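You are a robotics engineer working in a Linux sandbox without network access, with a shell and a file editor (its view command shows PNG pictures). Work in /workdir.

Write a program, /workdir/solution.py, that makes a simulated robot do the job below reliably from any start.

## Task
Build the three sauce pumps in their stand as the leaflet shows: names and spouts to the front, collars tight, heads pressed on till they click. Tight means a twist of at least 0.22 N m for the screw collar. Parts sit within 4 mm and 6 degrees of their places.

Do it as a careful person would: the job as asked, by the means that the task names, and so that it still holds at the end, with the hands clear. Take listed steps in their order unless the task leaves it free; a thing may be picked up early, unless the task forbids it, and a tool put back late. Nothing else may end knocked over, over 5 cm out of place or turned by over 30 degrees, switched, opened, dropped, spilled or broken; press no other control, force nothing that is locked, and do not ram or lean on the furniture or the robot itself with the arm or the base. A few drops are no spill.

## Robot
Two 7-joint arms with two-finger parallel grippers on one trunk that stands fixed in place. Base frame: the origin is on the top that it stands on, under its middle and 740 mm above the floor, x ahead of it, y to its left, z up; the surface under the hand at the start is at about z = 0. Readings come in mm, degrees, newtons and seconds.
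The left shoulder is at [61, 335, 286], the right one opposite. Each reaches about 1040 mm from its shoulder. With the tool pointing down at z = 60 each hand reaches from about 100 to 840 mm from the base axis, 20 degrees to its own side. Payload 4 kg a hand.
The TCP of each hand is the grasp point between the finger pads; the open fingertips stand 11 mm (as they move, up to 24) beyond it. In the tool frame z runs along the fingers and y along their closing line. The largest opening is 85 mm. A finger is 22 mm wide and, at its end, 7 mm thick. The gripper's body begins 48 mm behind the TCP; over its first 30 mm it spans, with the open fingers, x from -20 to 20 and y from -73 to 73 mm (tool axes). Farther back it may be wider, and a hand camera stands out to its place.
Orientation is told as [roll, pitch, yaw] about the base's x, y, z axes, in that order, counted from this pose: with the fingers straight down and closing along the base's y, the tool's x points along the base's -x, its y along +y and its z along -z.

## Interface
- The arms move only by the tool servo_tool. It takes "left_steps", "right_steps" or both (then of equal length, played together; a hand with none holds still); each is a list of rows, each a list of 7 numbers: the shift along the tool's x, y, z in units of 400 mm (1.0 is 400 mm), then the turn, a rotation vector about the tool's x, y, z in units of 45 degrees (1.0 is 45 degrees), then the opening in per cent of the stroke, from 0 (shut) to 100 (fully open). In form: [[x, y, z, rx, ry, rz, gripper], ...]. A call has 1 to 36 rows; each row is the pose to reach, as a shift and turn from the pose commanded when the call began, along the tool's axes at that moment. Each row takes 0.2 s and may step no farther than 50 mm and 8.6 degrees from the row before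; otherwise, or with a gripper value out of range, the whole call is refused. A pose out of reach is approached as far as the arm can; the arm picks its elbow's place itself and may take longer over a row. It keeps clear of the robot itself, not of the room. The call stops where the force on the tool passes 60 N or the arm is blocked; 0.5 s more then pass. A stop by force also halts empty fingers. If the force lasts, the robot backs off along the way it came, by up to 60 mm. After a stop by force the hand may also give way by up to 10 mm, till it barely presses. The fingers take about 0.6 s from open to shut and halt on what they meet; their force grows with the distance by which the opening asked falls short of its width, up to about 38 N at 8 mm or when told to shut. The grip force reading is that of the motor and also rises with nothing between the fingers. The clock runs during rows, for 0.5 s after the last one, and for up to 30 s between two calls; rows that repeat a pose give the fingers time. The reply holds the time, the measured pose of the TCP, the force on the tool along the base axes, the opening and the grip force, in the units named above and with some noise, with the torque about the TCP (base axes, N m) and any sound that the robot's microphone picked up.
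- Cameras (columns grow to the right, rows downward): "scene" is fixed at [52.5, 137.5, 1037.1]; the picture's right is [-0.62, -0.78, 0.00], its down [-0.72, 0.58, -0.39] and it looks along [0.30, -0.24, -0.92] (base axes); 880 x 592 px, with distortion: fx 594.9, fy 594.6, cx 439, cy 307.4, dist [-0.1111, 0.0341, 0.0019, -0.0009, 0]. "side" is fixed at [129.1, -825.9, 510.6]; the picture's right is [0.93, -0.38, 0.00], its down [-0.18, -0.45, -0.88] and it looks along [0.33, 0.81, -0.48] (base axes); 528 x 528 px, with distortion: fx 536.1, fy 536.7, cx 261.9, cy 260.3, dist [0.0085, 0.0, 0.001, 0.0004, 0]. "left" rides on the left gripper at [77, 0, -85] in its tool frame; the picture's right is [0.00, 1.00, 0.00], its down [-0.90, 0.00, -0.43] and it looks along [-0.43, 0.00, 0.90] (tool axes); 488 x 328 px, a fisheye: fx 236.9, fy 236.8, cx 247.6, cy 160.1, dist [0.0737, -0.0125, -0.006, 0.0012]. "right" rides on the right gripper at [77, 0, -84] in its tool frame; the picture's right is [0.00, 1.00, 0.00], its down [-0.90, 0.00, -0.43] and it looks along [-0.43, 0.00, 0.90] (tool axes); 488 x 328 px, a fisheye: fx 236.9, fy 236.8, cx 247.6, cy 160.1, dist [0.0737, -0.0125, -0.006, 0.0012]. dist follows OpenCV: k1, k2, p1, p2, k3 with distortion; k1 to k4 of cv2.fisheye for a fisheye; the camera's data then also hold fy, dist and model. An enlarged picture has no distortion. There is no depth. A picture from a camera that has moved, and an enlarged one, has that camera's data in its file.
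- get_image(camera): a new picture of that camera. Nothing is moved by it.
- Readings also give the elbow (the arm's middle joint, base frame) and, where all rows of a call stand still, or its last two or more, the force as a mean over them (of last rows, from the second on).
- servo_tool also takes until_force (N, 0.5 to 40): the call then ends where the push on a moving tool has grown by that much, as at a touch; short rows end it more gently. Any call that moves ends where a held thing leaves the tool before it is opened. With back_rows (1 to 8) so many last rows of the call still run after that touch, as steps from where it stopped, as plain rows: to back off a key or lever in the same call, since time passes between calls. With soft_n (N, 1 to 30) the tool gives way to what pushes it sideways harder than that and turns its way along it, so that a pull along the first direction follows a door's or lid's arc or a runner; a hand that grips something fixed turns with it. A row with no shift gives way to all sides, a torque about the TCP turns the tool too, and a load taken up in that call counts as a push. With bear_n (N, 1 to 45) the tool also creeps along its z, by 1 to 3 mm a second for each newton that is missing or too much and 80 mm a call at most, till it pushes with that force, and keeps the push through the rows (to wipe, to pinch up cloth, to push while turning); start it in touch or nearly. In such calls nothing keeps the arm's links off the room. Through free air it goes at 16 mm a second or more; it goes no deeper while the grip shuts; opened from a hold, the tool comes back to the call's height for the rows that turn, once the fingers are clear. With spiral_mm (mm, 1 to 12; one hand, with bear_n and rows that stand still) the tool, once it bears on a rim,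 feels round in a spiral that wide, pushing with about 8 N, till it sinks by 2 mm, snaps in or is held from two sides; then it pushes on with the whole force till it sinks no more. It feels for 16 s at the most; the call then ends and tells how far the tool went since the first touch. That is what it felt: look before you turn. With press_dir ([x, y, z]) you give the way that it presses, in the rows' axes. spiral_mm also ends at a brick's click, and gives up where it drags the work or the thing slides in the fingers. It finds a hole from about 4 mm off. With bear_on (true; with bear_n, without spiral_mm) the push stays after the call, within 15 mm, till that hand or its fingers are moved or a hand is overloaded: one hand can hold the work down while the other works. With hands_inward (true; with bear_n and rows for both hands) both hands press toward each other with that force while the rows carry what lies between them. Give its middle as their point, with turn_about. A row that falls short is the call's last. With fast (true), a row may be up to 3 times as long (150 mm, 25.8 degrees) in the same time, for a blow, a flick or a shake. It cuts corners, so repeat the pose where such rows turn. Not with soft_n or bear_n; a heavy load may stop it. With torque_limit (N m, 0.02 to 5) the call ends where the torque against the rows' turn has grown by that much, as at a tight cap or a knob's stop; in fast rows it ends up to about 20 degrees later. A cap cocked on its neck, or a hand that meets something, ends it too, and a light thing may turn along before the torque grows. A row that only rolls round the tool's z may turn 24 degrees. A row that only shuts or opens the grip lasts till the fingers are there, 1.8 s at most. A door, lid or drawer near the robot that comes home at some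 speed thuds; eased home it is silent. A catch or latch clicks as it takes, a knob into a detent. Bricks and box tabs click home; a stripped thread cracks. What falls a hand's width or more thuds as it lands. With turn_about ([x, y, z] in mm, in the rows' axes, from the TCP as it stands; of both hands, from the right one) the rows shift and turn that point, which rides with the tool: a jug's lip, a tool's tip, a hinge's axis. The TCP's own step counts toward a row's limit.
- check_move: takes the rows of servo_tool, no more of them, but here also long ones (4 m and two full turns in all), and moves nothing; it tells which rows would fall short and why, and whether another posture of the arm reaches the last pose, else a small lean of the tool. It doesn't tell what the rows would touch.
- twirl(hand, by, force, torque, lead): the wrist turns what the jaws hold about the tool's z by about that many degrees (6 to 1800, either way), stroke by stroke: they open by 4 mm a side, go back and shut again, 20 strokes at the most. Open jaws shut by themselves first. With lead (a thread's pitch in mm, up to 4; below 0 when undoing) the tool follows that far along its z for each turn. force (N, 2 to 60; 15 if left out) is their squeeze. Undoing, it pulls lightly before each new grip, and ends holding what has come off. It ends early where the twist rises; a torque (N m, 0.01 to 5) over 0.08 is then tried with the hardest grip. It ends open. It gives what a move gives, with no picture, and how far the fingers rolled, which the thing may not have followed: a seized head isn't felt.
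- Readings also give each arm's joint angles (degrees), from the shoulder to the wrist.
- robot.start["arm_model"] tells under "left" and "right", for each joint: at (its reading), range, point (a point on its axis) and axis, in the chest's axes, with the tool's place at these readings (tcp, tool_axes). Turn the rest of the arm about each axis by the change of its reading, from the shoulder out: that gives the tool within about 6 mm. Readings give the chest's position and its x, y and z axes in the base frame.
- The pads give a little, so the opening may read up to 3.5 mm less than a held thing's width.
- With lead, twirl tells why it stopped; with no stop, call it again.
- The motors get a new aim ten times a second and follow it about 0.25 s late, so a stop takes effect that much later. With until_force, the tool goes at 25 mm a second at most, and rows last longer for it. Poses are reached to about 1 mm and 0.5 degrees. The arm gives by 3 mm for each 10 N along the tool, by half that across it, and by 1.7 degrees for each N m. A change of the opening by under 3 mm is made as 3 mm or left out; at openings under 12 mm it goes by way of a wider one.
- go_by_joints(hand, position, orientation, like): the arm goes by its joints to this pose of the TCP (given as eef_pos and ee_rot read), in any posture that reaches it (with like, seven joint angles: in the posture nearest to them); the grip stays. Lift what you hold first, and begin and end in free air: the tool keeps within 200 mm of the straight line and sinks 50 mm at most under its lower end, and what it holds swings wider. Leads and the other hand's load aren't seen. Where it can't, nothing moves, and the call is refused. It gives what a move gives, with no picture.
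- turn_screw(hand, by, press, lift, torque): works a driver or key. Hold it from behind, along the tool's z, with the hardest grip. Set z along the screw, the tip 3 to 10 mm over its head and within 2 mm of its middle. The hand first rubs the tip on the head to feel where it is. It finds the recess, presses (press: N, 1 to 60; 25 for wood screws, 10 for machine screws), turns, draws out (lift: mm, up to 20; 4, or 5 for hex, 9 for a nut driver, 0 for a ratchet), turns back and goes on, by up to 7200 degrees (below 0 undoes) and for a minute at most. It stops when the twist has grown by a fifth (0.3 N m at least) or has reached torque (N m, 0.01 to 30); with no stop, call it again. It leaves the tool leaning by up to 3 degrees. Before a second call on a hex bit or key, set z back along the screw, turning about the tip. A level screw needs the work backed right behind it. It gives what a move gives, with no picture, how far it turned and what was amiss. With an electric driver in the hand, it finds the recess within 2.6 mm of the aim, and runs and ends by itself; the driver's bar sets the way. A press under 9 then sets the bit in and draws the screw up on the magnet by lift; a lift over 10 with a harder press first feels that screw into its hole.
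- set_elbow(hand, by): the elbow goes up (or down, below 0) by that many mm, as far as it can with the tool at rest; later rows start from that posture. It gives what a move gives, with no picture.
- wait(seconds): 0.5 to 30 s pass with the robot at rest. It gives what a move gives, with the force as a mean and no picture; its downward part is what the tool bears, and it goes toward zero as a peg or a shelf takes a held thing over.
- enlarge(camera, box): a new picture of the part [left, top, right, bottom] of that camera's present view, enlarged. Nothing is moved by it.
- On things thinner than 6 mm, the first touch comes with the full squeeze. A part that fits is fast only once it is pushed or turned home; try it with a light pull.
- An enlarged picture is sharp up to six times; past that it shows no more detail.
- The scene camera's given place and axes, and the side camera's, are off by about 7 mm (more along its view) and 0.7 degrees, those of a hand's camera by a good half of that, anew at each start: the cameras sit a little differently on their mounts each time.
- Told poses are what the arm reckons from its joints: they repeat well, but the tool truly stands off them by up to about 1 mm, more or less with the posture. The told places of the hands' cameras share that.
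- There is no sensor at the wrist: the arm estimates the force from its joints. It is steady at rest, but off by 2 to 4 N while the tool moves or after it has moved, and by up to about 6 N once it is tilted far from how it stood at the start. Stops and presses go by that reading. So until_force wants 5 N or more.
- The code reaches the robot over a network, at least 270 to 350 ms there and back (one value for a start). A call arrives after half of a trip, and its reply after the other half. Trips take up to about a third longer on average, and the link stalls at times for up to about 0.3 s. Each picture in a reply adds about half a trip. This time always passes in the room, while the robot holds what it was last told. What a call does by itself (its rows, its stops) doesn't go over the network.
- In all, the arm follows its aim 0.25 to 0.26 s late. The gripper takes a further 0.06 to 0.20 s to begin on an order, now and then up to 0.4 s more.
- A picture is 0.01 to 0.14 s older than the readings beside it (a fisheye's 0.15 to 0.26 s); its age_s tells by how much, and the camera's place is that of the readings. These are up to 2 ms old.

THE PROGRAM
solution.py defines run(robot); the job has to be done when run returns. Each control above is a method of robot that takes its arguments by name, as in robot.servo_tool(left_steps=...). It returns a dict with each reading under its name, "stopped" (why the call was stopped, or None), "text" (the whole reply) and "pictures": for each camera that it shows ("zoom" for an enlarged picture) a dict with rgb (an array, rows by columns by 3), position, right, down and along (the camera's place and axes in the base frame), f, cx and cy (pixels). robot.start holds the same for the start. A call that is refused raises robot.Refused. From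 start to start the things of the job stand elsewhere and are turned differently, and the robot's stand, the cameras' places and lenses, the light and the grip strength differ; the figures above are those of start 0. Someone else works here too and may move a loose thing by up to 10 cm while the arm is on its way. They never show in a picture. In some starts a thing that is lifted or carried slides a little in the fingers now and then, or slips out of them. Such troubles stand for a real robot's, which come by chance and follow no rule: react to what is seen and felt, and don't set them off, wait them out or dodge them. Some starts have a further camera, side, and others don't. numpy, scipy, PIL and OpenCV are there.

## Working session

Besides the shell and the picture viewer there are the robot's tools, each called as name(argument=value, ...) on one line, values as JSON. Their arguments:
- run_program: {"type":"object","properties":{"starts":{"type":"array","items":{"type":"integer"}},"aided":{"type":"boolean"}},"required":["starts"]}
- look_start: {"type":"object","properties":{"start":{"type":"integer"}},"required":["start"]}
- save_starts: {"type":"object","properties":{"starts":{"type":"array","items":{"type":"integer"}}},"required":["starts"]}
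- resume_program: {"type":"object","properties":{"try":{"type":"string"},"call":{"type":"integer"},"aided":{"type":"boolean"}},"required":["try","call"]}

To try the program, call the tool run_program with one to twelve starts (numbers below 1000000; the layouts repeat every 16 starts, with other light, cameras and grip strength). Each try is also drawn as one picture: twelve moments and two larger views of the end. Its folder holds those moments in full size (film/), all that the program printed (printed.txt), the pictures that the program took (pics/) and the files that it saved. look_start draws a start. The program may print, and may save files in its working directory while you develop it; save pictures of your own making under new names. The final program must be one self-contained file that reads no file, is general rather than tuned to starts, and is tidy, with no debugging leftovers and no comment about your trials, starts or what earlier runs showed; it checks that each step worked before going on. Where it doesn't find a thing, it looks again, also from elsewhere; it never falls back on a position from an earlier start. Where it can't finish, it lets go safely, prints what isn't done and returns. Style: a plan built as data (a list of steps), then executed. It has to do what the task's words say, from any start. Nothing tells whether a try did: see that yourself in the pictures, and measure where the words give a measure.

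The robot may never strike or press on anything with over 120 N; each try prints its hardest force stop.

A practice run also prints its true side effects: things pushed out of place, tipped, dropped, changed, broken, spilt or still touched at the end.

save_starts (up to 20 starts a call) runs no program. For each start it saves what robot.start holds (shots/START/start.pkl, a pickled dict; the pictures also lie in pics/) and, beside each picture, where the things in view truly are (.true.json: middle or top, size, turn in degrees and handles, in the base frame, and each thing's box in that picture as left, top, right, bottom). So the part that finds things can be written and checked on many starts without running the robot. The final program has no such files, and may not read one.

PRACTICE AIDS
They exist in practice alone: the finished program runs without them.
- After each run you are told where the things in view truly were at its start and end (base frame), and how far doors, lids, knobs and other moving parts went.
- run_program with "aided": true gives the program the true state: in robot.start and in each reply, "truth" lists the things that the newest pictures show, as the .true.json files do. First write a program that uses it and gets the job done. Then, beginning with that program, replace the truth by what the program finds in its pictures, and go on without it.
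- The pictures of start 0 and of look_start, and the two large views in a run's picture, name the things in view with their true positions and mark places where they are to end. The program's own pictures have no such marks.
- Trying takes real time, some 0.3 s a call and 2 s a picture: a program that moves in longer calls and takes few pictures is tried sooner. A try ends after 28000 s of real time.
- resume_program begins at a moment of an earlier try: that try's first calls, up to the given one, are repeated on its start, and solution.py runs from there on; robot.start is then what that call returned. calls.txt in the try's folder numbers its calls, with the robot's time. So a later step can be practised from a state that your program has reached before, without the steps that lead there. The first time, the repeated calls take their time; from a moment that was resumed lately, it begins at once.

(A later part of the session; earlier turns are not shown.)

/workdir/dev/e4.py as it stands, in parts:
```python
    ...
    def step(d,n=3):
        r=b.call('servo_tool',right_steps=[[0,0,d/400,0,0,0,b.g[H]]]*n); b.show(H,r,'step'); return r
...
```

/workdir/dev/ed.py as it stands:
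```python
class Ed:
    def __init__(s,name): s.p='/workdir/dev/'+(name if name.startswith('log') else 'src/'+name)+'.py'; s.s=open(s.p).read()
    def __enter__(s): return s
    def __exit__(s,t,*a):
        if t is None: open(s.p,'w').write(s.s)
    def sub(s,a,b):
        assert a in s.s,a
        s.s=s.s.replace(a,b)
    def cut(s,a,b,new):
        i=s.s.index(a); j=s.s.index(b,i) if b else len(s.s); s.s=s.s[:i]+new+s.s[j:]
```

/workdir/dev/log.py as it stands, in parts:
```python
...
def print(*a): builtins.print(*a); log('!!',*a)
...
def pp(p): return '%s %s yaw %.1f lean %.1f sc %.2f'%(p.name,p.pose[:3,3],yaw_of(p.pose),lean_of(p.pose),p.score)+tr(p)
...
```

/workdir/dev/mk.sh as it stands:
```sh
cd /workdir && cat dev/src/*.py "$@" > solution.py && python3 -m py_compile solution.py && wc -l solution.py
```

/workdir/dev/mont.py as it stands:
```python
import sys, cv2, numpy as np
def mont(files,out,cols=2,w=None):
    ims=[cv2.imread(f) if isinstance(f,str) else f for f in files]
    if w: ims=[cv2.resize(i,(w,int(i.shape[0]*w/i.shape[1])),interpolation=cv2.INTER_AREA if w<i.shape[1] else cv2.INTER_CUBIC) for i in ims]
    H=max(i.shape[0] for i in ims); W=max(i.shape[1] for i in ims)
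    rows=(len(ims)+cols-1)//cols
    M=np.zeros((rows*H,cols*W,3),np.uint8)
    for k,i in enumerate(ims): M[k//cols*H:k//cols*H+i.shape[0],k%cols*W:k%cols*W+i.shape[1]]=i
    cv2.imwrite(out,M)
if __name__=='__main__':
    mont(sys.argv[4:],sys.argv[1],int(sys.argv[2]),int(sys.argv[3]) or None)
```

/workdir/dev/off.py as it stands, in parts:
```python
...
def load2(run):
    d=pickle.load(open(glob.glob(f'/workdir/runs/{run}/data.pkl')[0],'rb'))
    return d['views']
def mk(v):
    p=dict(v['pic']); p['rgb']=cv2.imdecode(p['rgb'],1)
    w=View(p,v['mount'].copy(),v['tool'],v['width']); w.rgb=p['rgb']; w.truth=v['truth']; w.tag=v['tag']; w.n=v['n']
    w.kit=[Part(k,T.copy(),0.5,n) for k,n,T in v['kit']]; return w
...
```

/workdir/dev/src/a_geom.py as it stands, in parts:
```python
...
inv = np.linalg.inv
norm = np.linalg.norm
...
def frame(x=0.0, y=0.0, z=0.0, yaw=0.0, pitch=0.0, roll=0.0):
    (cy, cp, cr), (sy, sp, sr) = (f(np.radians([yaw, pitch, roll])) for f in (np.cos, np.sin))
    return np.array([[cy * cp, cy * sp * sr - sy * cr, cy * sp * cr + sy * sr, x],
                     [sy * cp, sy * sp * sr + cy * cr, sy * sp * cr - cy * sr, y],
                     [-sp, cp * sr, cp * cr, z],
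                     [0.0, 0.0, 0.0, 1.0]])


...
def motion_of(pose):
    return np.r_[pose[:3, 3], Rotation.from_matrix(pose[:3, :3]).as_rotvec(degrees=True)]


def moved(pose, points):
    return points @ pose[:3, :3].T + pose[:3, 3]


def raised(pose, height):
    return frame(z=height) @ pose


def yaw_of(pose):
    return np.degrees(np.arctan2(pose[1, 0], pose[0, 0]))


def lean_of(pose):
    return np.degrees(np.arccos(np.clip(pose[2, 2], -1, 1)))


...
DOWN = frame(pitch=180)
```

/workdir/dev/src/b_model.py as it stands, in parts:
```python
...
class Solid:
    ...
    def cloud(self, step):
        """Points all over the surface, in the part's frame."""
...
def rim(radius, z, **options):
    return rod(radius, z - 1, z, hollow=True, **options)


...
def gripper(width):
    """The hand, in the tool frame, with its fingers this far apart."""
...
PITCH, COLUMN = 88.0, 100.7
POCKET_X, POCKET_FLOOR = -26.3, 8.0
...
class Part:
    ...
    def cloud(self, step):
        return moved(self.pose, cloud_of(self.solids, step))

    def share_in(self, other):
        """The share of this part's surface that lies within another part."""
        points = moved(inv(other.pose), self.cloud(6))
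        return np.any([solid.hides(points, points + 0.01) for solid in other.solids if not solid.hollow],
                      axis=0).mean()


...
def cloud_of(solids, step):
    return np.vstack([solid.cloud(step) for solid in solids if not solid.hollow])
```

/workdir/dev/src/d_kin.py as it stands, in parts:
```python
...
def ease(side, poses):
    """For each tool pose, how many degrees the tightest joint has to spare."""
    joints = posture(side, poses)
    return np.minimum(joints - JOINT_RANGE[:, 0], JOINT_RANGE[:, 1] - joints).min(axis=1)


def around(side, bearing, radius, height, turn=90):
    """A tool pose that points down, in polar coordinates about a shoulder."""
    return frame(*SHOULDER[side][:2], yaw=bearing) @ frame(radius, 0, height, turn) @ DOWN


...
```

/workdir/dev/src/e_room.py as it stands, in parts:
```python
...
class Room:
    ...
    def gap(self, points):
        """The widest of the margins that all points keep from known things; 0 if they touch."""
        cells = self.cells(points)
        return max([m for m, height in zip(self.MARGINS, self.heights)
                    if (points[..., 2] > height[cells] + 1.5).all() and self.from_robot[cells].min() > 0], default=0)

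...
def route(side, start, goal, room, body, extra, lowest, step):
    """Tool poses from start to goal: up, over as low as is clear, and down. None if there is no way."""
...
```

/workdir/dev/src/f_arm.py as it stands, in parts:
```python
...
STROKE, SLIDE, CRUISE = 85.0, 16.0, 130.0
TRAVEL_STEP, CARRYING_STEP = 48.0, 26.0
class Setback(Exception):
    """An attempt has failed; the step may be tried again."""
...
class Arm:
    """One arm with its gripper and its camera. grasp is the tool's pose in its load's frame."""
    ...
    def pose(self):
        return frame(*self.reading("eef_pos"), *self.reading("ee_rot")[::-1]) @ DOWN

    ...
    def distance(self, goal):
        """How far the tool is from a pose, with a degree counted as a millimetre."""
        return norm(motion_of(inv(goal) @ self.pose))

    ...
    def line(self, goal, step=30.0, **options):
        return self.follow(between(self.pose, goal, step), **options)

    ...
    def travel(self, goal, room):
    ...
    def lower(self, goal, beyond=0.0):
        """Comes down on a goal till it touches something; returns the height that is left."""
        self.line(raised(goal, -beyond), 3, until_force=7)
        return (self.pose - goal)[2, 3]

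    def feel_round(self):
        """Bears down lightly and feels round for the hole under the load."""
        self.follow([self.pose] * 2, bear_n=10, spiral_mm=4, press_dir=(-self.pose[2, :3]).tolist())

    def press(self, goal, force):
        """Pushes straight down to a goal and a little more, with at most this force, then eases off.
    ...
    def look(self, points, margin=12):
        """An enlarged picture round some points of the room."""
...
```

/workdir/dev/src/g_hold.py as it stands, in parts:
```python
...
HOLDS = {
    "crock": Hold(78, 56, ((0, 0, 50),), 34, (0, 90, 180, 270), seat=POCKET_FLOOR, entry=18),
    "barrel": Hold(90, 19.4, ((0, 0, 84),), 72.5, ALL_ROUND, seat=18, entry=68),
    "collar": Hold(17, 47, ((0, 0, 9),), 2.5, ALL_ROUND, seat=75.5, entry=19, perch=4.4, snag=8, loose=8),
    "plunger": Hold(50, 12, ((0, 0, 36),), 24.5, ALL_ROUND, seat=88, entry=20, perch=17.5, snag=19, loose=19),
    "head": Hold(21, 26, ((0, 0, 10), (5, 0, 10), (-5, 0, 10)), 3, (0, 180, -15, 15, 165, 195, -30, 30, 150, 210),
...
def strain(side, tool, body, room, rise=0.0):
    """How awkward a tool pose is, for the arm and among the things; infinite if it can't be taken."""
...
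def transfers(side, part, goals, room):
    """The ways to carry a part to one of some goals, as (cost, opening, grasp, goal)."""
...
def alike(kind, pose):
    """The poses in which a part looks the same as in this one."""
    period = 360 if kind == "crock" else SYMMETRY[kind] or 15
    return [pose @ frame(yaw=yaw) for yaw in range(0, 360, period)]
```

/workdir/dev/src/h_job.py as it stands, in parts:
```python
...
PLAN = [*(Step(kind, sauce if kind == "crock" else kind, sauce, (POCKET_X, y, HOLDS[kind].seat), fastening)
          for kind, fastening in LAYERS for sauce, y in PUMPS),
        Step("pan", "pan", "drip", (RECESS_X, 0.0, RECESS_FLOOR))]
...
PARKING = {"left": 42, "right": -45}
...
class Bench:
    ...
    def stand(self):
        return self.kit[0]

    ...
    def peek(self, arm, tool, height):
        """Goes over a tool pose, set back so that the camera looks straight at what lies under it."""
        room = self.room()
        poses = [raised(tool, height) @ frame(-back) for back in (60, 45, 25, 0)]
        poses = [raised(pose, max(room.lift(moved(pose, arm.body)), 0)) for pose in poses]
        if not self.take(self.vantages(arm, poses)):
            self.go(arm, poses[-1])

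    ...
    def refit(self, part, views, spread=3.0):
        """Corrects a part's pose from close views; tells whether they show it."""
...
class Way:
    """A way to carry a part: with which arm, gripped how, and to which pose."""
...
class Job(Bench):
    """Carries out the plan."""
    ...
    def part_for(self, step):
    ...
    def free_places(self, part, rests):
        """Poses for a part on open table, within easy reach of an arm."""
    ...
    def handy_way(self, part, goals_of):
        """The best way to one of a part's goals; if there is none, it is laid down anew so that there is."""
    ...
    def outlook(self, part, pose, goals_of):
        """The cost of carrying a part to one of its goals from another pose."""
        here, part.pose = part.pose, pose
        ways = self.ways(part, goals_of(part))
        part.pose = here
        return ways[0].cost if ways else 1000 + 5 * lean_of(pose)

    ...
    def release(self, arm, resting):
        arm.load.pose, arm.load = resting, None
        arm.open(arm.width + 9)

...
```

```bash
cd /workdir && grep -H -E '^!! .*(slipped|not where it was)' runs/01[2-7]*/log.txt runs/02*/log.txt | sed -e 's#runs/##' -e 's#/log.txt:!!##' | awk '{k=$1; $1=""; a[k]=a[k]" ;"$0} END{for(k in a) print k,a[k]}' | sort | cut -c1-200; echo; awk '/==== STEP mustard barrel/,0' runs/020_start64/log.txt | grep -v -E 'picture|overview|scan' | cut -c1-190 | sed -e 's/ q \[[^]]*\]//' -e "s/{'until_force': \([0-9]\)}/uf/" | head -70
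```

```text
013_start2  ; steak crock: it is not where it was
013_start7  ; steak crock: it is not where it was
015_start64  ; mustard head: the plunger is not where it was ; mustard head: the plunger is not where it was ; mustard head: the plunger is not where it was
015_start68  ; chili crock: it slipped from the fingers ; mustard crock: it slipped from the fingers
015_start78  ; mustard head: the plunger is not where it was
017_start64  ; steak plunger: the barrel is not where it was ; steak plunger: it slipped from the fingers
017_start68  ; chili crock: it slipped from the fingers ; drip pan: it slipped from the fingers
017_start72  ; mustard crock: it is not where it was ; steak plunger: the barrel is not where it was
017_start74  ; drip pan: it slipped from the fingers
017_start78  ; mustard plunger: the barrel is not where it was ; mustard plunger: it slipped from the fingers
020_start64  ; mustard barrel: it slipped from the fingers ; mustard barrel: it is not where it was
020_start82  ; mustard crock: it is not where it was
020_start86  ; steak crock: it is not where it was
020_start91  ; steak crock: it is not where it was
020_start92  ; steak crock: it slipped from the fingers
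020_start93  ; chili crock: it slipped from the fingers

==== STEP mustard barrel real 1188
  way left cost 32 lean 12 turn 60
   #216 r peek/park servo 27  t 511 [ 361.8 -599.6  218.1] [-0.2  0.1 52. ] F [ 0.5  0.5 -1.4] w 28.3 
   #217 r peek/park servo 4  t 512 [ 359.4 -626.5  320.4] [-0.1  0.  45.1] F [ 0.6 -0.1 -2.1] w 28.3 
   #218 r peek/park set_e  {'by': 300} t 514 [ 359.  -626.5  320. ] [ 0.  -0.1 45.2] F [ 0.7 -1.1  0. ] w 28.3 
   #219 l pick/peek servo 36  t 523 [ 311.9 -133.1  145.7] [-0.8 10.3 68.1] F [-0.8  0.3  1.8] w 37.2 
   #220 l pick/peek servo 8  t 525 [ 243.3 -343.1  145.4] [ 0.2 12.  60.2] F [-1.7 -1.2  0.4] w 37.2 
  refit pick 1 True barrel [ 213.  -396.6    0. ] yaw -0.0 lean 0.0 sc 0.77 | true-est [ 1.  -0.4  0. ] dyaw -144 tilt 0 z [0.0, 90.0]
   #222 l pick servo 3  t 529 [ 214.7 -394.1  145. ] [-0.2 11.9 60.1] F [-0.2  0.8  0.1] w 37.2 
  refit pick 2 True barrel [ 213.8 -396.8    0. ] yaw -0.0 lean 0.0 sc 0.64 | true-est [ 0.2 -0.2  0. ] dyaw -144 tilt 0 z [0.0, 90.0]
   #224 l pick/align servo 5 uf t 537 [ 215.  -394.4  122.6] [-0.1 12.  59.5] F [ 0.1  0.2 -0.4] w 37.2 
   #225 l pick/align servo 1 uf t 538 [ 216.1 -394.1  120.3] [ 0.3 12.3 60.2] F [1.2 0.6 0.9] w 37.2 
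   #226 l pick/align servo 1 uf t 539 [ 214.6 -394.2  118.7] [-0.2 12.  60.1] F [0.3 0.  1.1] w 37.2 
   #227 l pick/align servo 1 uf t 540 [ 215.7 -394.4  116.3] [-0.1 12.  60.1] F [0.4 0.4 2.1] w 37.2 
   #228 l pick/align servo 1 uf t 541 [ 214.7 -393.4  114.8] [-0.1 12.  60. ] F [-0.5 -0.3  1.5] w 37.2 
   #229 l pick/lower servo 6 uf t 543 [ 215.6 -394.3   98.5] [ 0.2 11.5 59.6] F [0.  0.5 1. ] w 37.2 
  -> -0.10140481690612546
   #230 l pick servo 1  t 544 [ 215.7 -394.6   99.3] [ 0.5 11.9 59.7] F [0.3 0.3 1. ] w 19.9 
  setback it slipped from the fingers
!! mustard barrel: it slipped from the fingers
  seek barrel [ 246.5 -360.1    3.4] yaw -37.7 lean 79.0 sc 0.48 | true-est [ 1.5 -1.1  1. ] dyaw 60 tilt 78 z [-21.0, 47.0]
  setback no hand can take it as it lies
!! mustard barrel: no hand can take it as it lies
  seek barrel [ 474.3 -114.    18.8] yaw 179.6 lean 0.0 sc 0.67 | true-est [ 3.7 89.  -0.8] dyaw 135 tilt 0 z [18.0, 108.0]
  way right cost 13 lean 0 turn 0
   #253 r pick/peek servo 14  t 655 [ 414.4 -112.5  175.7] [  0.1  -0.1 179.6] F [ 0.2  0.  -1.2] w 37.7 
  refit pick 1 False barrel [ 474.3 -114.    18.8] yaw 179.6 lean 0.0 sc 0.67 | true-est [ 3.7 89.  -0.8] dyaw 135 tilt 0 z [18.0, 108.0]
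  refit pick 1 False barrel [ 474.3 -114.    18.8] yaw 179.6 lean 0.0 sc 0.67 | true-est [ 3.7 89.  -0.8] dyaw 135 tilt 0 z [18.0, 108.0]
  setback it is not where it was
!! mustard barrel: it is not where it was
  seek barrel [ 247.1 -360.3    3.9] yaw 38.1 lean 78.2 sc 0.51 | true-est [ 0.6 -0.4 -0.1] dyaw -16 tilt 78 z [-21.0, 47.0]
  setback no hand can take it as it lies
!! mustard barrel: no hand can take it as it lies
  seek barrel [ 475.5 -112.9   17.8] yaw 179.6 lean 0.0 sc 0.61 | true-est [ 2.5 87.9  0.2] dyaw 135 tilt 0 z [18.0, 108.0]
   #306 r check servo 11  t 829 [ 479.1 -114.1  148.7] [  -0.2   -0.4 -105.5] F [-0.7  1.3 -1.2] w 85.2 
   #308 r check/peek servo 3  t 832 [ 462.6 -171.3  167.3] [   0.2    0.4 -105.4] F [ 1.   0.7 -2.3] w 85.2 
  refit check 2 False barrel [ 475.5 -112.9   17.8] yaw 179.6 lean 0.0 sc 0.61 | true-est [ 2.5 87.9  0.2] dyaw 135 tilt 0 z [18.0, 108.0]
  setback it is not seen in its place
!! mustard barrel: it is not seen in its place
  seek barrel [ 247.1 -360.2    3.9] yaw 38.1 lean 78.2 sc 0.51 | true-est [ 0.6 -0.4 -0.1] dyaw -16 tilt 78 z [-21.0, 47.0]
  setback no hand can take it as it lies
!! mustard barrel: no hand can take it as it lies
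  seek barrel [ 475.2 -112.9   17.6] yaw 179.6 lean 0.0 sc 0.65 | true-est [ 2.8 87.9  0.4] dyaw 135 tilt 0 z [18.0, 108.0]
   #362 r check servo 11  t 1009 [ 477.9 -115.7  147.1] [  -0.3    0.  -105.2] F [ 0.6  0.8 -3.4] w 85.2 
   #364 r check/peek servo 3  t 1012 [ 461.6 -170.6  168.6] [   0.1    0.  -105.6] F [-0.1  1.9 -3.3] w 85.2 
  refit check 2 False barrel [ 475.2 -112.9   17.6] yaw 179.6 lean 0.0 sc 0.65 | true-est [ 2.8 87.9  0.4] dyaw 135 tilt 0 z [18.0, 108.0]
  setback it is not seen in its place
!! mustard barrel: it is not seen in its place
  seek barrel [ 247.1 -360.2    3.9] yaw 38.1 lean 78.2 sc 0.51 | true-est [ 0.6 -0.4 -0.1] dyaw -16 tilt 78 z [-21.0, 47.0]
  setback no hand can take it as it lies
!! mustard barrel: no hand can take it as it lies
   #409 r park servo 24  t 1148 [ 356.5 -625.9  318.9] [ 0.  -0.2 45. ] F [ 1.2  1.3 -1.7] w 85.2 
!! Not done: mustard barrel, steak collar, chili collar, mustard collar, steak plunger, chili plunger, mustard plunger, steak head, chili head, mustard head, drip pan
end real 2509 cpu 761 mem 349
```

```bash
cd /workdir && awk '/==== STEP mustard crock/{p=1} /==== STEP steak barrel/{p=0} p' runs/020_start85/log.txt | grep -v -E 'picture|align' | cut -c1-230 | sed -e "s/{'until_force': \([0-9]\)}/uf/" | head -48; for r in 92 93; do grep -A40 'slipped' runs/020_start$r/log.txt | grep -E 'seek |way ' | head -3 | cut -c1-170; done
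```

```text
==== STEP mustard crock real 939
   #142 l find_name servo 16  t 361 [619.2 320.6 109.6] [ -0.1   0.  -49.1] F [ 0.4 -0.5  0.6] w 85.1 q [  19   47   34   79  -28   62 -112] 
  refit find_name 1 True mustard [666.1 266.1   0. ] yaw 39.7 lean 0.0 sc 0.59 | true-est [-1.1  0.9  0. ] dyaw 90 tilt 0 z [0.0, 78.0]
  strokes 0.303
   #144 l find_name servo 24  t 368 [613.4 286.1 205.5] [ -0.1  -0.4 153. ] F [1.2 0.1 0.4] w 85.1 q [ 4 38  0 71  0 71 22] 
   #145 l find_name servo 19  t 373 [607.  255.  179.8] [ 0.2 -0.2 10.7] F [0.7 0.1 0.3] w 85.1 q [-10  43 -34  74  25  70 144] 
  refit find_name 1 True mustard [666.1 267.6   0. ] yaw 38.5 lean 0.0 sc 0.61 | true-est [-1.1 -0.6  0. ] dyaw 91 tilt 0 z [0.0, 78.0]
  strokes 0.063
  named True mustard [666.1 267.6   0. ] yaw 128.5 lean 0.0 sc 0.61 | true-est [-1.1 -0.6  0. ] dyaw 1 tilt 0 z [0.0, 78.0]
  way left cost 51 lean 24 turn 0
   #147 l pick/peek servo 18  t 379 [629.5 313.7 270.1] [  0.4  23.8 128.9] F [ 0.7 -1.9 -0.1] w 74.4 q [-21  30 -18  80 -13  59  62] 
  refit pick 1 True mustard [665.  266.9   0. ] yaw 129.6 lean 0.0 sc 0.69 | true-est [0.  0.1 0. ] dyaw 0 tilt 0 z [0.0, 78.0]
  setback the left arm finds no clear way
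!! mustard crock: the left arm finds no clear way
  way left cost 54 lean 24 turn 180
   #149 l pick/peek servo 36  t 384 [628.1 312.6 542.8] [  0.2  23.9 128.8] F [ 2.6 -0.5 -1.2] w 74.4 q [-12  41 -30   7   3 118  44] 
         ['left hand out of reach, approached as far as the arm can: row 6 (row 6: joint 6 at its end (1 is at the shoulder); short by 8.0 mm and 0.0 degrees)']
   #150 l pick/peek servo 18  t 385 [621.9 312.5 549.7] [  0.5  24.4 130.4] F [ 1.3 -0.6  0.5] w 74.4 q [-13  39 -30  10   2 117  43] 
         ['left hand out of reach, approached as far as the arm can: row 1 (row 1: joint 6 at its end (1 is at the shoulder); short by 21.0 mm and 3.0 degrees)']
   #151 l peek/straighten servo 1  t 386 [621.6 312.4 550.1] [  0.4  24.4 130.3] F [ 0.5 -0.4  1.5] w 74.4 q [-13  39 -30  10   2 117  43] 
  setback the left arm stopped on its way: out of reach
!! mustard crock: the left arm stopped on its way: out of reach
  way left cost 75 lean 12 turn -90
   #152 l pick/peek servo 24  t 393 [664.  266.6 257.5] [  0.3 -11.9  39.3] F [-0.2  0.   1.5] w 65.1 q [ -7  43 -40  62  37  79 112] 
   #153 l pick/peek set_e  {'by': 300} t 395 [663.6 266.1 257.9] [  0.2 -11.9  39.4] F [0.2 0.5 0. ] w 65.1 q [  0  40 -22  63  25  75 118] 
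  refit pick 1 True mustard [665.9 266.9   0. ] yaw 129.7 lean 0.0 sc 0.68 | true-est [-0.9  0.1  0. ] dyaw 0 tilt 0 z [0.0, 78.0]
   #155 l pick servo 6  t 398 [665.7 266.  100.3] [ -0.2 -12.2  39.7] F [ 0.5 -0.5  1. ] w 65.1 q [  0  48 -19  77  30  53 110] 
  refit pick 2 True mustard [666.  266.9   0. ] yaw 130.2 lean 0.0 sc 0.67 | true-est [-1.   0.1  0. ] dyaw -0 tilt 0 z [0.0, 78.0]
   #160 l pick/lower servo 7 uf t 406 [665.4 266.   55.9] [  0.2 -11.7  40.6] F [0.8 0.5 1.4] w 65.1 q [  1  52 -17  78  31  48 108] 
  -> 0.13313628409723322
   #161 l pick servo 1  t 408 [665.3 265.7  55.8] [  0.2 -11.7  40.6] F [0.9 0.3 1.5] w 56.2 q [  1  52 -17  78  31  48 108] 
   #162 l set_in/peek servo 34  t 416 [474.4  -3.4 155.8] [ -0.1 -11.7  92.8] F [ 0.9  0.9 -1.8] w 56.2 q [ 36  45 -14  71  18  75  34] 
  refit set_in 1 True stand [448.3  24.8   0. ] yaw -177.4 lean 0.0 sc 0.76 | true-est [-0.3  0.2  0. ] dyaw 0 tilt 0 z [0.0, 26.0]
   #164 l set_in servo 5  t 419 [478.6 -63.1 106.6] [  0.1 -12.2  92.7] F [ 0.2  0.1 -1.1] w 56.2 q [ 42  54 -13  61  18  77  31] 
  inhand False mustard [478.4 -61.6  50.8] yaw -177.3 lean 0.2 sc 0.67 | true-est [-0.5  0.8  0.2] dyaw -1 tilt 1 z [50.0, 129.0]
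   #170 l set_in/lower servo 9 uf t 431 [478.7 -63.4  64. ] [  0.  -12.2  92.5] F [0.2 1.  2.1] w 56.2 q [ 42  57 -13  63  19  72  30] stopped in row 9 (left hand): the force on the tool changed by as much as was a
  -> 0.20000000000004547
   #171 l set_in servo 1  t 432 [478.7 -63.4  64. ] [  0.  -12.2  92.5] F [0.4 0.6 1.8] w 65.1 q [ 42  57 -13  63  19  72  30] 
   #172 l check servo 5  t 434 [478.4 -61.  126.4] [-0.3  0.2 92.3] F [-0.5 -1.1 -1.3] w 65.1 q [ 34  46 -18  74  15  62  35] 
   #174 l check/peek servo 3  t 437 [475.3  -2.8 146.3] [ 0.3  0.  92.7] F [ 0.4 -0.3 -1.4] w 65.1 q [ 28  40 -19  81  14  61  38] 
  refit check 2 True mustard [478.3 -62.2   8.2] yaw -178.1 lean 0.0 sc 0.69 | true-est [-0.3  1.2 -0.2] dyaw 0 tilt 0 z [8.0, 86.0]
  misfit [0.4 0.2 0.7]
  seek steak [449.   46.9   0. ] yaw 85.2 lean 0.0 sc 0.65 | true-est [-1.  -0.9  0. ] dyaw 90 tilt 0 z [0.0, 78.0]
  way left cost 12 lean 0 turn 0
  seek chili [248.9 -36.8   0. ] yaw 68.3 lean 0.0 sc 0.62 | true-est [-0.9 -1.2  0. ] dyaw 90 tilt 0 z [0.0, 78.0]
  way left cost 14 lean 0 turn -90
```

```bash
cd /workdir && cat > dev/e1.py <<'E'
from ed import Ed
with Ed('b_model') as e:
    e.sub('''its front."""
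    kind: str''','''its front.

    Its score is 0 while it is lost; misses are the poses at which it was looked for in vain.
    """
    kind: str''')
    e.sub('''    tone: tuple = (0.0, -0.25, 0.35)
''','''    tone: tuple = (0.0, -0.25, 0.35)
    misses: tuple = ()
''')
    e.sub('''    def share_in(self, other):
        """The share of this part's surface that lies within another part."""
''','''    def share_in(self, other):
        """The share of this part's surface that lies within another part."""
        if other.kind == self.kind and norm((other.pose - self.pose)[:3, 3]) < 8:
            return 1.0
''')
with Ed('e_room') as e:
    e.sub('ease(side, [start, goal]).min()','ease(side, start)[0]')
with Ed('f_arm') as e:
    e.sub('''            base, poses = poses[len(rows) - 1], poses[len(rows):]
''','''            base, poses = poses[len(rows) - 1], poses[len(rows):]
            if poses and self.distance(base) > 25:
                return stopped or "out of reach"
''')
with Ed('g_hold') as e:
    e.sub('''@dataclass(frozen=True)
class Hold:''','''ALL_ROUND = tuple(range(0, 360, 15))
LEANS = (0, *(sign * lean for lean in (12, 24, 36, 45, 57, 78, 90, 123, 135) for sign in (1, -1)))


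@dataclass(frozen=True)
class Hold:''')
    e.sub('''    It is gripped at one of its points, from one of its turns, with the fingertips no lower than
    lowest over its foot. Its foot''','''    It is gripped at one of its points, at one of its turns, leans and rolls, with the fingertips no lower than
    lowest over its foot. Its foot''')
    e.sub('''    blur: float = 2.5


ALL_ROUND = tuple(range(0, 360, 15))
''','''    blur: float = 2.5
    leans: tuple = LEANS
    rolls: tuple = (0,)


''')
    e.cut('LEANS = (0, *(sign * lean for lean in (12, 24, 36, 45, 57, 78, 90, 123, 135) for sign in (1, -1)))\n\n\ndef grasps_of','        tool = part.pose @ centred','''# Grasps that only serve to lay a fallen part down more handily.
MAKESHIFTS = {
    "barrel": replace(HOLDS["barrel"], width=22, points=((0, 0, 47),), lowest=-99, leans=(78, -78, 90, -90)),
    "plunger": replace(HOLDS["plunger"], points=((0, 0, 10), (0, 0, 22)), lowest=-99, leans=(90, -90)),
    "head": replace(HOLDS["head"], width=7.5, points=((26, 0, 13.8), (40, 0, 13.6)), lowest=-99, turns=(0, 180),
                    leans=(0,), rolls=(0, 90, -90, 180)),
}


def grasps_of(part, hold):
    """Tool poses in the part's frame, each as deep as the part and the table allow, with a cost."""
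    for point, turn, lean, roll in itertools.product(hold.points, hold.turns, hold.leans, hold.rolls):
        centred = frame(*point, turn, lean, roll) @ DOWN
''')
    e.sub('''def transfers(side, part, goals, room):''','''def transfers(side, part, hold, goals, room):''')
    e.sub('''    hold, known = HOLDS[part.kind], {}
''','''    known = {}
''')
    e.sub('in grasps_of(part):','in grasps_of(part, hold):')
with Ed('h_job') as e:
    e.cut('RESTS = {"crock"','# -------------------------------------------------------------------------------- the job','')
    e.sub('''GUIDES = {''','''# How each kind of part can lie on the table, and how a head is let go so that it tips over toward its foot.
RESTS = {"crock": (frame(), frame(z=28, pitch=90)),
         "barrel": (frame(), frame(z=3.9, pitch=78.2)),
         "collar": (frame(), frame(z=17, pitch=180), frame(z=23.6, pitch=90)),
         "plunger": (frame(), frame(z=6, pitch=90)),
         "head": (frame(), frame(z=13, roll=90) @ frame(yaw=-9), frame(z=13, roll=-90) @ frame(yaw=9),
                  frame(z=21, pitch=3.5, roll=180)),
         "pan": (frame(),)}
TIPPED = {"head": tuple(frame(z=19.5, roll=roll) @ frame(z=-13.8) for roll in (35, -35, 125, -125))}

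GUIDES = {''')
    e.sub('''        found = max(finds, key=lambda found: found.score)
''','''        found = max(finds, key=lambda found: found.score - 0.25 * sum(
            norm((found.pose - pose)[:3, 3]) < 8 for pose in (*places, *part.misses)))
''')
    e.sub('''    def seek(self, part, *places):''','''    def lose(self, part, reason):
        part.score, part.misses = 0, (*part.misses, part.pose)
        raise Setback(reason)

    def seek(self, part, *places):''')
    e.sub('''                        crock.score = 0
                        raise Setback("it is not where it was")''','''                        self.lose(crock, "it is not where it was")''')
    e.sub('''            part.score = 0
            raise Setback("it is not seen in its place")''','''            self.lose(part, "it is not seen in its place")''')
    e.sub('''    arm: Arm
    opening: float''','''    arm: Arm
    width: float
    opening: float''')
    e.cut('    def ways(self','    def free_places','''    def ways(self, part, goals, holds=HOLDS):
        """The ways to carry a part to one of some goals, the best first."""
        room, hold, ways = self.room(part), holds.get(part.kind), []
        for arm in self.arms if hold else ():
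            idle = norm((arm.pose - self.stand.pose)[:2, 3]) / 100
            for cost, opening, grasp, goal in transfers(arm.side, part, hold, goals, room):
                again = sum(other is arm and np.trace((part.pose @ grasp)[:3, :3].T @ tool[:3, :3]) > 2.6
                            for other, tool in self.tried)
                ways.append(Way(cost + idle + 25 * again, arm, hold.width, opening, grasp, goal))
        return sorted(ways, key=lambda way: way.cost)

    def passable(self, part, ways):
        """The first of some ways on which the arm has room to carry the part, if there is one."""
        room = self.room(part)
        for way in ways[:30]:
            body = np.vstack([cloud_of(gripper(round(way.width)), 12),
                              moved(inv(way.grasp), cloud_of(part.solids, 12))])
            goal = raised(way.goal @ way.grasp, HOLDS[part.kind].entry + 24)
            if route(way.arm.side, part.pose @ way.grasp, goal, room, body, SLIDE, 0, CARRYING_STEP):
                return way
        return None

''')
    e.cut('            ways = self.ways(part, self.free_places(part, RESTS','        part.score = 0\n        raise Setback("no hand can take','''            places = self.free_places(part, RESTS[part.kind] + TIPPED.get(part.kind, ()))
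            ways = self.ways(part, places) + (self.ways(part, places, MAKESHIFTS) if lean_of(part.pose) > 8 else [])
            distinct = {id(way.goal): way for way in reversed(ways)}.values()
            way = self.passable(part, sorted(distinct, key=lambda way: way.cost + self.outlook(part, way.goal, goals_of)))
            if not way:
                break
            self.carry(part, way)
            if part.score == 0:
                self.seek(part)
''')
    e.cut('        arm, grasp, hold, before = way.arm','        if norm(motion_of(inv(before)','''        arm, grasp, before = way.arm, way.grasp, part.pose
        self.tried.append((arm, part.pose @ grasp))
        arm.opening = way.opening
        self.peek(arm, part.pose @ grasp, 60)
        views = [arm.look(part.cloud(100))]
        seen = self.refit(part, views, 5)
        if seen:
            arm.travel(raised(part.pose @ grasp, 45), self.room(part))
            views.append(arm.look(part.cloud(100)))
        if not (seen and self.refit(part, views)):
            self.tried.pop()
            self.lose(part, "it is not where it was")
''')
    e.sub('if max(hold.width - 3.5, 1) < arm.width < hold.width + 3.5:','if max(way.width - 3.5, 1) < arm.width < way.width + 3.5:')
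    e.cut('        """Presses a held part in as hard','        if clicked:\n            self.fast','''        """Presses a held part in. If it gives no way to a light push, it may stand on the rim."""
        left, clicked = arm.press(tool, 24)
        if not clicked and left > HOLDS[step.kind].perch:
            arm.feel_round()
        if not clicked and left > 1.5:
            clicked = arm.press(tool, 45)[1]
''')
    e.sub('''        arm.lower(goal @ arm.grasp, 8)
        self.release(arm, goal)
''','''        arm.lower(goal @ arm.grasp, 2)
        part = arm.load
        self.release(arm, goal)
        if abs(arm.pose[2, 1]) > 0.5:
            arm.line(arm.pose @ frame(z=-25))
            part.score = 0
''')
E
cd dev && python e1.py && cat > offjob.py <<'E'
from off import *
class A: pass
def offjob(kit,work=None):
    job=Job.__new__(Job); job.kit=kit; job.worktop=np.vstack([p.cloud(100) for p in work or kit]); job.tried=[]; job.arms=[]; job.parts={}
    for s in ('left','right'):
        a=A(); a.side=s; a.load=None; a.pose=around(s,PARKING[s],420,320); job.arms.append(a)
    def carry(part,way):
        t0,t1=part.pose@way.grasp,way.goal@way.grasp
        print('   carry',way.arm.side,'w',way.width,'cost %.0f'%way.cost,'tool lean %.0f -> %.0f'%(180-lean_of(t0),180-lean_of(t1)),'to',way.goal[:3,3].round(),'lean %.0f'%lean_of(way.goal))
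        part.pose=way.goal
        if abs(t1[2,1])>0.5:
            loc=frame(*way.goal[:2,3],yaw=yaw_of(way.goal))
            part.pose=loc if lean_of(way.goal)<50 else loc@RESTS['head'][1 if way.goal[2,1]>0 else 2]
    job.carry=carry
    return job
E
cat > t40.py <<'E'
from offjob import *
vs=load2('020_start64'); v=[mk(v) for v in vs if v['tag'].startswith('seek')][0]; first=[mk(v) for v in vs if not v['tag'].startswith('survey')][0]
kit=v.kit; job=offjob(kit,first.kit)
def go(kind,part,T):
    old=part.pose; part.pose=T; step=[s for s in PLAN if s.kind==kind][2]; t=time.time()
    seat=job.stand.pose@frame(*step.place)
    try:
        w=job.handy_way(part,lambda p:alike(kind,seat)); print(kind,'lean %.0f'%lean_of(T),'final',w.arm.side,'cost %.0f lean %.0f'%(w.cost,180-lean_of(w.grasp)),'%.0f s'%(time.time()-t))
    except Setback as s: print(kind,'lean %.0f'%lean_of(T),s,'%.0f s'%(time.time()-t))
    part.pose=old
b=max((p for p in kit if p.kind=='barrel'),key=lambda p:-p.pose[1,3])
go('barrel',b,frame(247.1,-360.3,0,38.1)@RESTS['barrel'][1])
b.pose=job.stand.pose@frame(POCKET_X,PITCH,18)
for kind in ('head','plunger','collar'):
    p=[p for p in kit if p.kind==kind][0]
    for r in RESTS[kind][1:]: go(kind,p,frame(300,-30,0,70)@r)
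E
OMP_NUM_THREADS=1 python t40.py
```

```text
barrel lean 78 no hand can take it as it lies 1 s
   carry right w 7.5 cost 31 tool lean 9 -> 55 to [300. -77.   8.] lean 35
head lean 90 final left cost 17 lean 0 13 s
   carry right w 7.5 cost 33 tool lean 9 -> 55 to [ 257. -120.    8.] lean 35
head lean 90 final left cost 16 lean 0 13 s
   carry right w 7.5 cost 31 tool lean 4 -> 55 to [430. 292.  27.] lean 125
   carry left w 7.5 cost 40 tool lean 9 -> 55 to [ 309. -110.    8.] lean 35
head lean 176 final left cost 16 lean 0 26 s
plunger lean 90 final left cost 38 lean 57 0 s
   carry right w 47 cost 42 tool lean 45 -> 52 to [296. -33.  24.] lean 90
collar lean 180 final left cost 48 lean 57 14 s
collar lean 90 final left cost 48 lean 57 0 s
```

```bash
cd /workdir/dev && cat > t41.py <<'E'
from offjob import *
vs=load2('020_start64'); ov=[mk(v) for v in vs if v['tag'].startswith('seek')][:6]; first=[mk(v) for v in vs if not v['tag'].startswith('survey')][0]
kit=ov[0].kit; job=offjob(kit,first.kit)
for p in kit: print(pp(p))
b=min((p for p in kit if p.kind=='barrel'),key=lambda p:norm(p.pose[:2,3]-[215,-395]))
b.pose=frame(247.1,-360.3,0,38.1)@RESTS['barrel'][1]
room=job.room(b)
for hold in (HOLDS['barrel'],MAKESHIFTS['barrel']):
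    hand=np.vstack([cloud_of(gripper(round(hold.width+e)),10) for e in (0,9)])
    for g,c in grasps_of(b,hold):
        T=b.pose@g
        if abs(T[2,1])<0.1: print(hold.width,'lean %.0f yaw %.0f'%(180-lean_of(T),yaw_of(T@DOWN)),T[:3,3].round(),'gap',room.gap(moved(T,hand)),[round(strain(s,T,hand,room,70),1) for s in ('left','right')],ease('right',T).round())
print(len(job.free_places(b,RESTS['barrel'])))
mont([raw(v,300) for v in ov],'/workdir/dev/o.png',3,300)
E
OMP_NUM_THREADS=1 python t41.py
```

```text
stand xyz [452.23 -25.12   0.  ] yaw 179.6 lean 0.0 score 0.50
leaflet xyz [544.75 -13.09   0.  ] yaw -179.5 lean 0.0 score 0.50
pan xyz [178.86 -39.29   0.  ] yaw 148.5 lean 0.0 score 0.50
crock xyz [476.13  63.41   8.  ] yaw -179.6 lean 0.0 score 0.50
crock xyz [ 478.36 -114.01    8.  ] yaw -180.0 lean 0.0 score 0.50
crock xyz [476.02 -25.     7.39] yaw 179.8 lean 0.0 score 0.50
barrel rack xyz [ 417.3  -349.45    0.  ] yaw 90.2 lean 0.0 score 0.50
plunger rack xyz [ 327.11 -270.62    0.  ] yaw 76.8 lean 0.0 score 0.50
collar xyz [307.16 318.43   0.  ] yaw -0.0 lean 0.0 score 0.50
collar xyz [254.29 159.69   0.  ] yaw -0.0 lean 0.0 score 0.50
collar xyz [393.53 187.35   0.  ] yaw 0.0 lean 0.0 score 0.50
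barrel xyz [ 274.56 -307.28   48.18] yaw 18.4 lean 0.6 score 0.50
barrel xyz [476.7   63.67  18.  ] yaw -60.4 lean 0.0 score 0.50
barrel xyz [476.13 -24.71  18.  ] yaw -90.4 lean 0.0 score 0.50
head xyz [ 348.36 -138.72    0.  ] yaw -175.9 lean 0.0 score 0.50
head xyz [ 424.91 -201.82    0.  ] yaw -178.5 lean 0.0 score 0.50
head xyz [ 492.12 -251.88    0.  ] yaw -169.9 lean 0.0 score 0.50
plunger xyz [ 390.72 -285.29    5.  ] yaw 77.2 lean 0.0 score 0.50
plunger xyz [ 326.4 -270.4    5. ] yaw 77.2 lean 0.0 score 0.50
plunger xyz [ 262.17 -255.51    5.  ] yaw 77.2 lean 0.0 score 0.50
19.4 lean 54 yaw 38 [ 322. -301.   31.] gap 0 [inf, inf] [-7.]
19.4 lean 42 yaw 38 [ 321. -302.   35.] gap 0 [inf, inf] [-6.]
19.4 lean 33 yaw 38 [ 320. -303.   37.] gap 0 [inf, inf] [-5.]
19.4 lean 21 yaw 38 [ 318. -305.   40.] gap 0 [inf, inf] [-2.]
19.4 lean 0 yaw 38 [ 312. -310.   42.] gap 0 [inf, inf] [-1.]
19.4 lean 12 yaw 38 [ 309. -312.   40.] gap 0 [inf, inf] [-14.]
19.4 lean 45 yaw 38 [ 307. -313.   27.] gap 0 [inf, inf] [-22.]
19.4 lean 57 yaw 38 [ 306. -314.   26.] gap 0 [inf, inf] [-16.]
19.4 lean 54 yaw -142 [ 322. -301.   31.] gap 0 [inf, inf] [35.]
19.4 lean 42 yaw -142 [ 321. -302.   35.] gap 0 [inf, inf] [37.]
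19.4 lean 33 yaw -142 [ 320. -303.   37.] gap 0 [inf, inf] [29.]
19.4 lean 21 yaw -142 [ 318. -305.   40.] gap 0 [inf, inf] [19.]
19.4 lean 0 yaw -142 [ 312. -310.   42.] gap 0 [inf, inf] [-1.]
19.4 lean 12 yaw -142 [ 309. -312.   40.] gap 0 [inf, inf] [-14.]
19.4 lean 45 yaw -142 [ 307. -313.   27.] gap 0 [inf, inf] [-22.]
19.4 lean 57 yaw -142 [ 306. -314.   26.] gap 0 [inf, inf] [-16.]
22 lean 0 yaw 38 [ 283. -332.   26.] gap 0 [inf, inf] [-9.]
22 lean 12 yaw 38 [ 281. -334.   28.] gap 1 [inf, inf] [-29.]
22 lean 0 yaw -142 [ 283. -332.   26.] gap 0 [inf, inf] [-9.]
22 lean 12 yaw -142 [ 281. -334.   28.] gap 1 [inf, inf] [-29.]
71
```

View /workdir/dev/o.png

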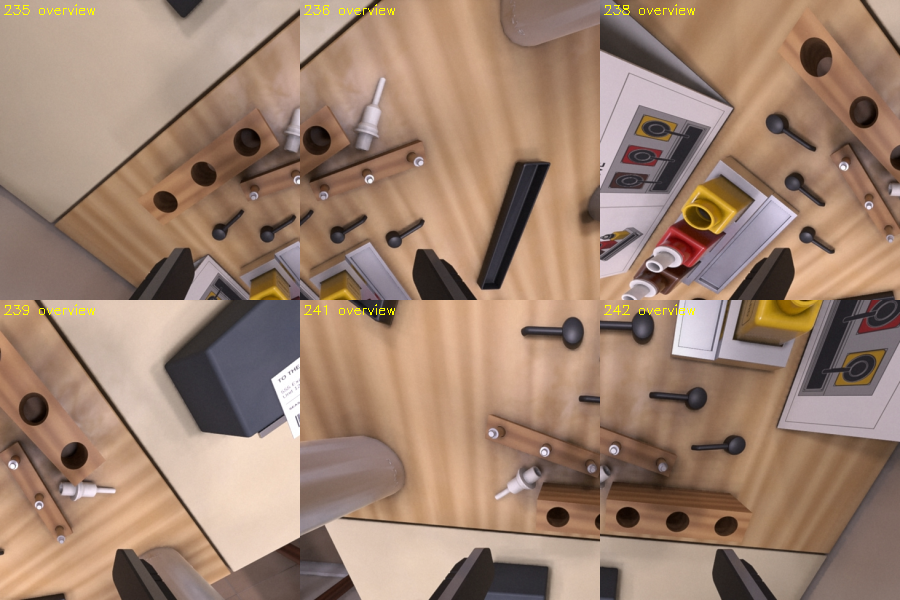

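```bash
cd /workdir && cat > dev/e1.py <<'E'
from ed import Ed
with Ed('g_hold') as e:
    e.cut('# Grasps that only serve','def grasps_of','''

def makeshift(kind, width, points, leans, **others):
    """A hold that only serves to lay a fallen part down more handily."""
    return kind, replace(HOLDS[kind], width=width, points=points, lowest=-99, leans=both_ways(*leans), **others)


MAKESHIFTS = (makeshift("barrel", 22, ((0, 0, 47),), (78, 90, 112, 135)),
              makeshift("barrel", 8, ((0, 0, 12),), (45, 57, 68, 78, 90, 112)),
              makeshift("plunger", 12, ((0, 0, 10), (0, 0, 22)), (57, 78, 90, 102, 123)),
              makeshift("head", 7.5, ((26, 0, 13.8), (40, 0, 13.6)), (0,), turns=(0, 180), rolls=(0, 90, -90, 180)))


''')
    e.sub('}\n\n\n\ndef makeshift','}\n\n\ndef makeshift') if '}\n\n\n\ndef makeshift' in e.s else None
    e.sub('''ALL_ROUND = tuple(range(0, 360, 15))
LEANS = (0, *(sign * lean for lean in (12, 24, 36, 45, 57, 78, 90, 123, 135) for sign in (1, -1)))
''','''def both_ways(*angles):
    return tuple(dict.fromkeys(sign * angle for angle in angles for sign in (1, -1)))


ALL_ROUND = tuple(range(0, 360, 15))
LEANS = both_ways(0, 12, 24, 36, 45, 57, 78, 90, 123, 135)
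''')
with Ed('h_job') as e:
    e.sub('''    def ways(self, part, goals, holds=HOLDS):''','''    def ways(self, part, goals, *makeshifts):''')
    e.sub('''        room, hold, ways = self.room(part), holds.get(part.kind), []
        for arm in self.arms if hold else ():
''','''        room, ways = self.room(part), []
        for arm, hold in itertools.product(self.arms, (HOLDS[part.kind], *makeshifts)):
''')
    e.sub('''            ways = self.ways(part, places) + (self.ways(part, places, MAKESHIFTS) if lean_of(part.pose) > 8 else [])
''','''            ways = self.ways(part, places, *(hold for kind, hold in MAKESHIFTS
                                             if kind == part.kind and lean_of(part.pose) > 8))
''')
E
cd dev && python e1.py && cat > t42.py <<'E'
from offjob import *
import sys
run,kind,n=sys.argv[1],sys.argv[2],int(sys.argv[3])
vs=load2(run); first=[mk(v) for v in vs if not v['tag'].startswith('survey')][0]
job=offjob(first.kit); rng=np.random.default_rng(1); quiet=job.carry
steps=[s for s in PLAN if s.kind==kind]; step=steps[1]
for s in PLAN[:PLAN.index(step)]: job.part_for(s).pose=job.stand.pose@frame(*s.place)
part=job.part_for(step); home=part.pose.copy(); seat=job.stand.pose@frame(*step.place); ok=0
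for i in range(n):
    room=job.room(part)
    while True:
        if i==0 and len(sys.argv)>4: part.pose=frame(247.1,-360.3,0,38.1)@RESTS['barrel'][1]; break
        xy=home[:2,3]+(seat-home)[:2,3]*rng.uniform(0,.6)+rng.normal(0,45,2); k=rng.integers(1,len(RESTS[kind]))
        part.pose=frame(*xy,0,rng.uniform(0,360))@RESTS[kind][k]
        if room.gap(part.cloud(3)*[1,1,0]+[0,0,2])>=1: break
    at=part.pose.copy(); t=time.time(); moves=[]
    def carry(p,w):
        moves.append('%s%.0f'%(w.arm.side[0],w.width))
        import io,contextlib
        with contextlib.redirect_stdout(io.StringIO()): quiet(p,w)
    job.carry=carry
    try: w=job.handy_way(part,lambda p:alike(kind,seat)); r='ok %.0f'%w.cost; ok+=1
    except Setback as s: r='FAIL'
    part.score=.5
    print(at[:2,3].round(),'yaw %.0f'%yaw_of(at),'lean %.0f'%lean_of(at),moves,r,'%.0fs'%(time.time()-t))
print(ok,'of',n)
E
export OMP_NUM_THREADS=1; (python t42.py 020_start64 barrel 14 x > /tmp/a.txt &  python t42.py 020_start92 plunger 14 > /tmp/b.txt; wait); cat /tmp/a.txt /tmp/b.txt
```

```text
[ 247. -360.] yaw 38 lean 78 ['l8'] ok 27 22s
[ 598. -266.] yaw 163 lean 78 [] ok 67 0s
[ 610. -312.] yaw 94 lean 78 ['r22'] ok 26 11s
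[ 648. -342.] yaw -59 lean 78 ['r8'] ok 28 13s
[ 589. -242.] yaw -70 lean 78 [] ok 64 0s
[ 622. -332.] yaw -61 lean 78 [] ok 141 2s
[ 661. -317.] yaw 135 lean 78 ['r22'] ok 28 14s
[ 578. -259.] yaw -125 lean 78 ['r8'] ok 28 12s
[ 634. -234.] yaw -68 lean 78 [] ok 115 2s
[ 621. -282.] yaw -1 lean 78 [] FAIL 10s
[ 617. -276.] yaw -149 lean 78 ['r19'] ok 26 22s
[ 584. -263.] yaw -10 lean 78 ['r19'] ok 27 9s
[ 543. -180.] yaw -171 lean 78 [] ok 36 0s
[ 596. -291.] yaw -10 lean 78 ['r8'] ok 28 13s
13 of 14
[ 415. -365.] yaw 147 lean 90 [] ok 40 0s
[ 388. -360.] yaw 163 lean 90 [] ok 54 0s
[ 327. -245.] yaw 100 lean 90 [] FAIL 1s
[ 326. -299.] yaw -129 lean 90 ['l12'] ok 31 9s
[ 432. -312.] yaw -118 lean 90 ['r12'] ok 31 9s
[ 375. -343.] yaw 38 lean 90 ['r12'] ok 31 21s
[ 340. -367.] yaw 161 lean 90 ['l12'] ok 31 7s
[ 372. -356.] yaw -10 lean 90 [] FAIL 1s
[ 389. -275.] yaw -171 lean 90 [] FAIL 1s
[ 338. -330.] yaw 106 lean 90 ['r12'] ok 39 8s
[ 390. -337.] yaw 137 lean 90 ['r12'] ok 39 8s
[ 333. -282.] yaw 10 lean 90 [] FAIL 1s
[ 364. -346.] yaw 27 lean 90 ['r12'] ok 31 13s
[ 392. -318.] yaw -117 lean 90 ['r12'] ok 31 10s
10 of 14
```

```bash
cd /workdir && cat > dev/x3.py <<'E'
DROPPED=set(); RNG=np.random.default_rng(); NOW=[None]; FAILED=set()
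WANT={'mustard barrel','chili collar','mustard plunger','steak head','chili head'}
_follow=Arm.follow
def follow(s,poses,**o):
    if s.load is not None and STACK[-2:]==['set_in','peek'] and len(poses)>6 and NOW[0] in WANT-DROPPED:
        DROPPED.add(NOW[0]); k=int(RNG.integers(2,len(poses)//2+1)); part=s.load
        _follow(s,poses[:k]); s.opening=s.width+4; s.load=None
        _follow(s,poses[k:k+3]); part.pose=s.pose@inv(s.grasp); part.score=0
        raise Setback('TEST DROP from %s'%part.pose[:3,3])
    return _follow(s,poses,**o)
Arm.follow=follow
_p2=Job.persist
def p2(s,title,*a):
    NOW[0]=str(title); pump=getattr(title,'pump','')
    if pump in FAILED and title.kind!='head': return True
    if pump in FAILED: return True
    if not _p2(s,title,*a): print('FAILED',title); FAILED.add(pump)
    return True
Job.persist=p2
E
cat dev/log.py dev/x3.py > dev/app.py && sh dev/mk.sh dev/app.py
```

```text
1816 solution.py
```

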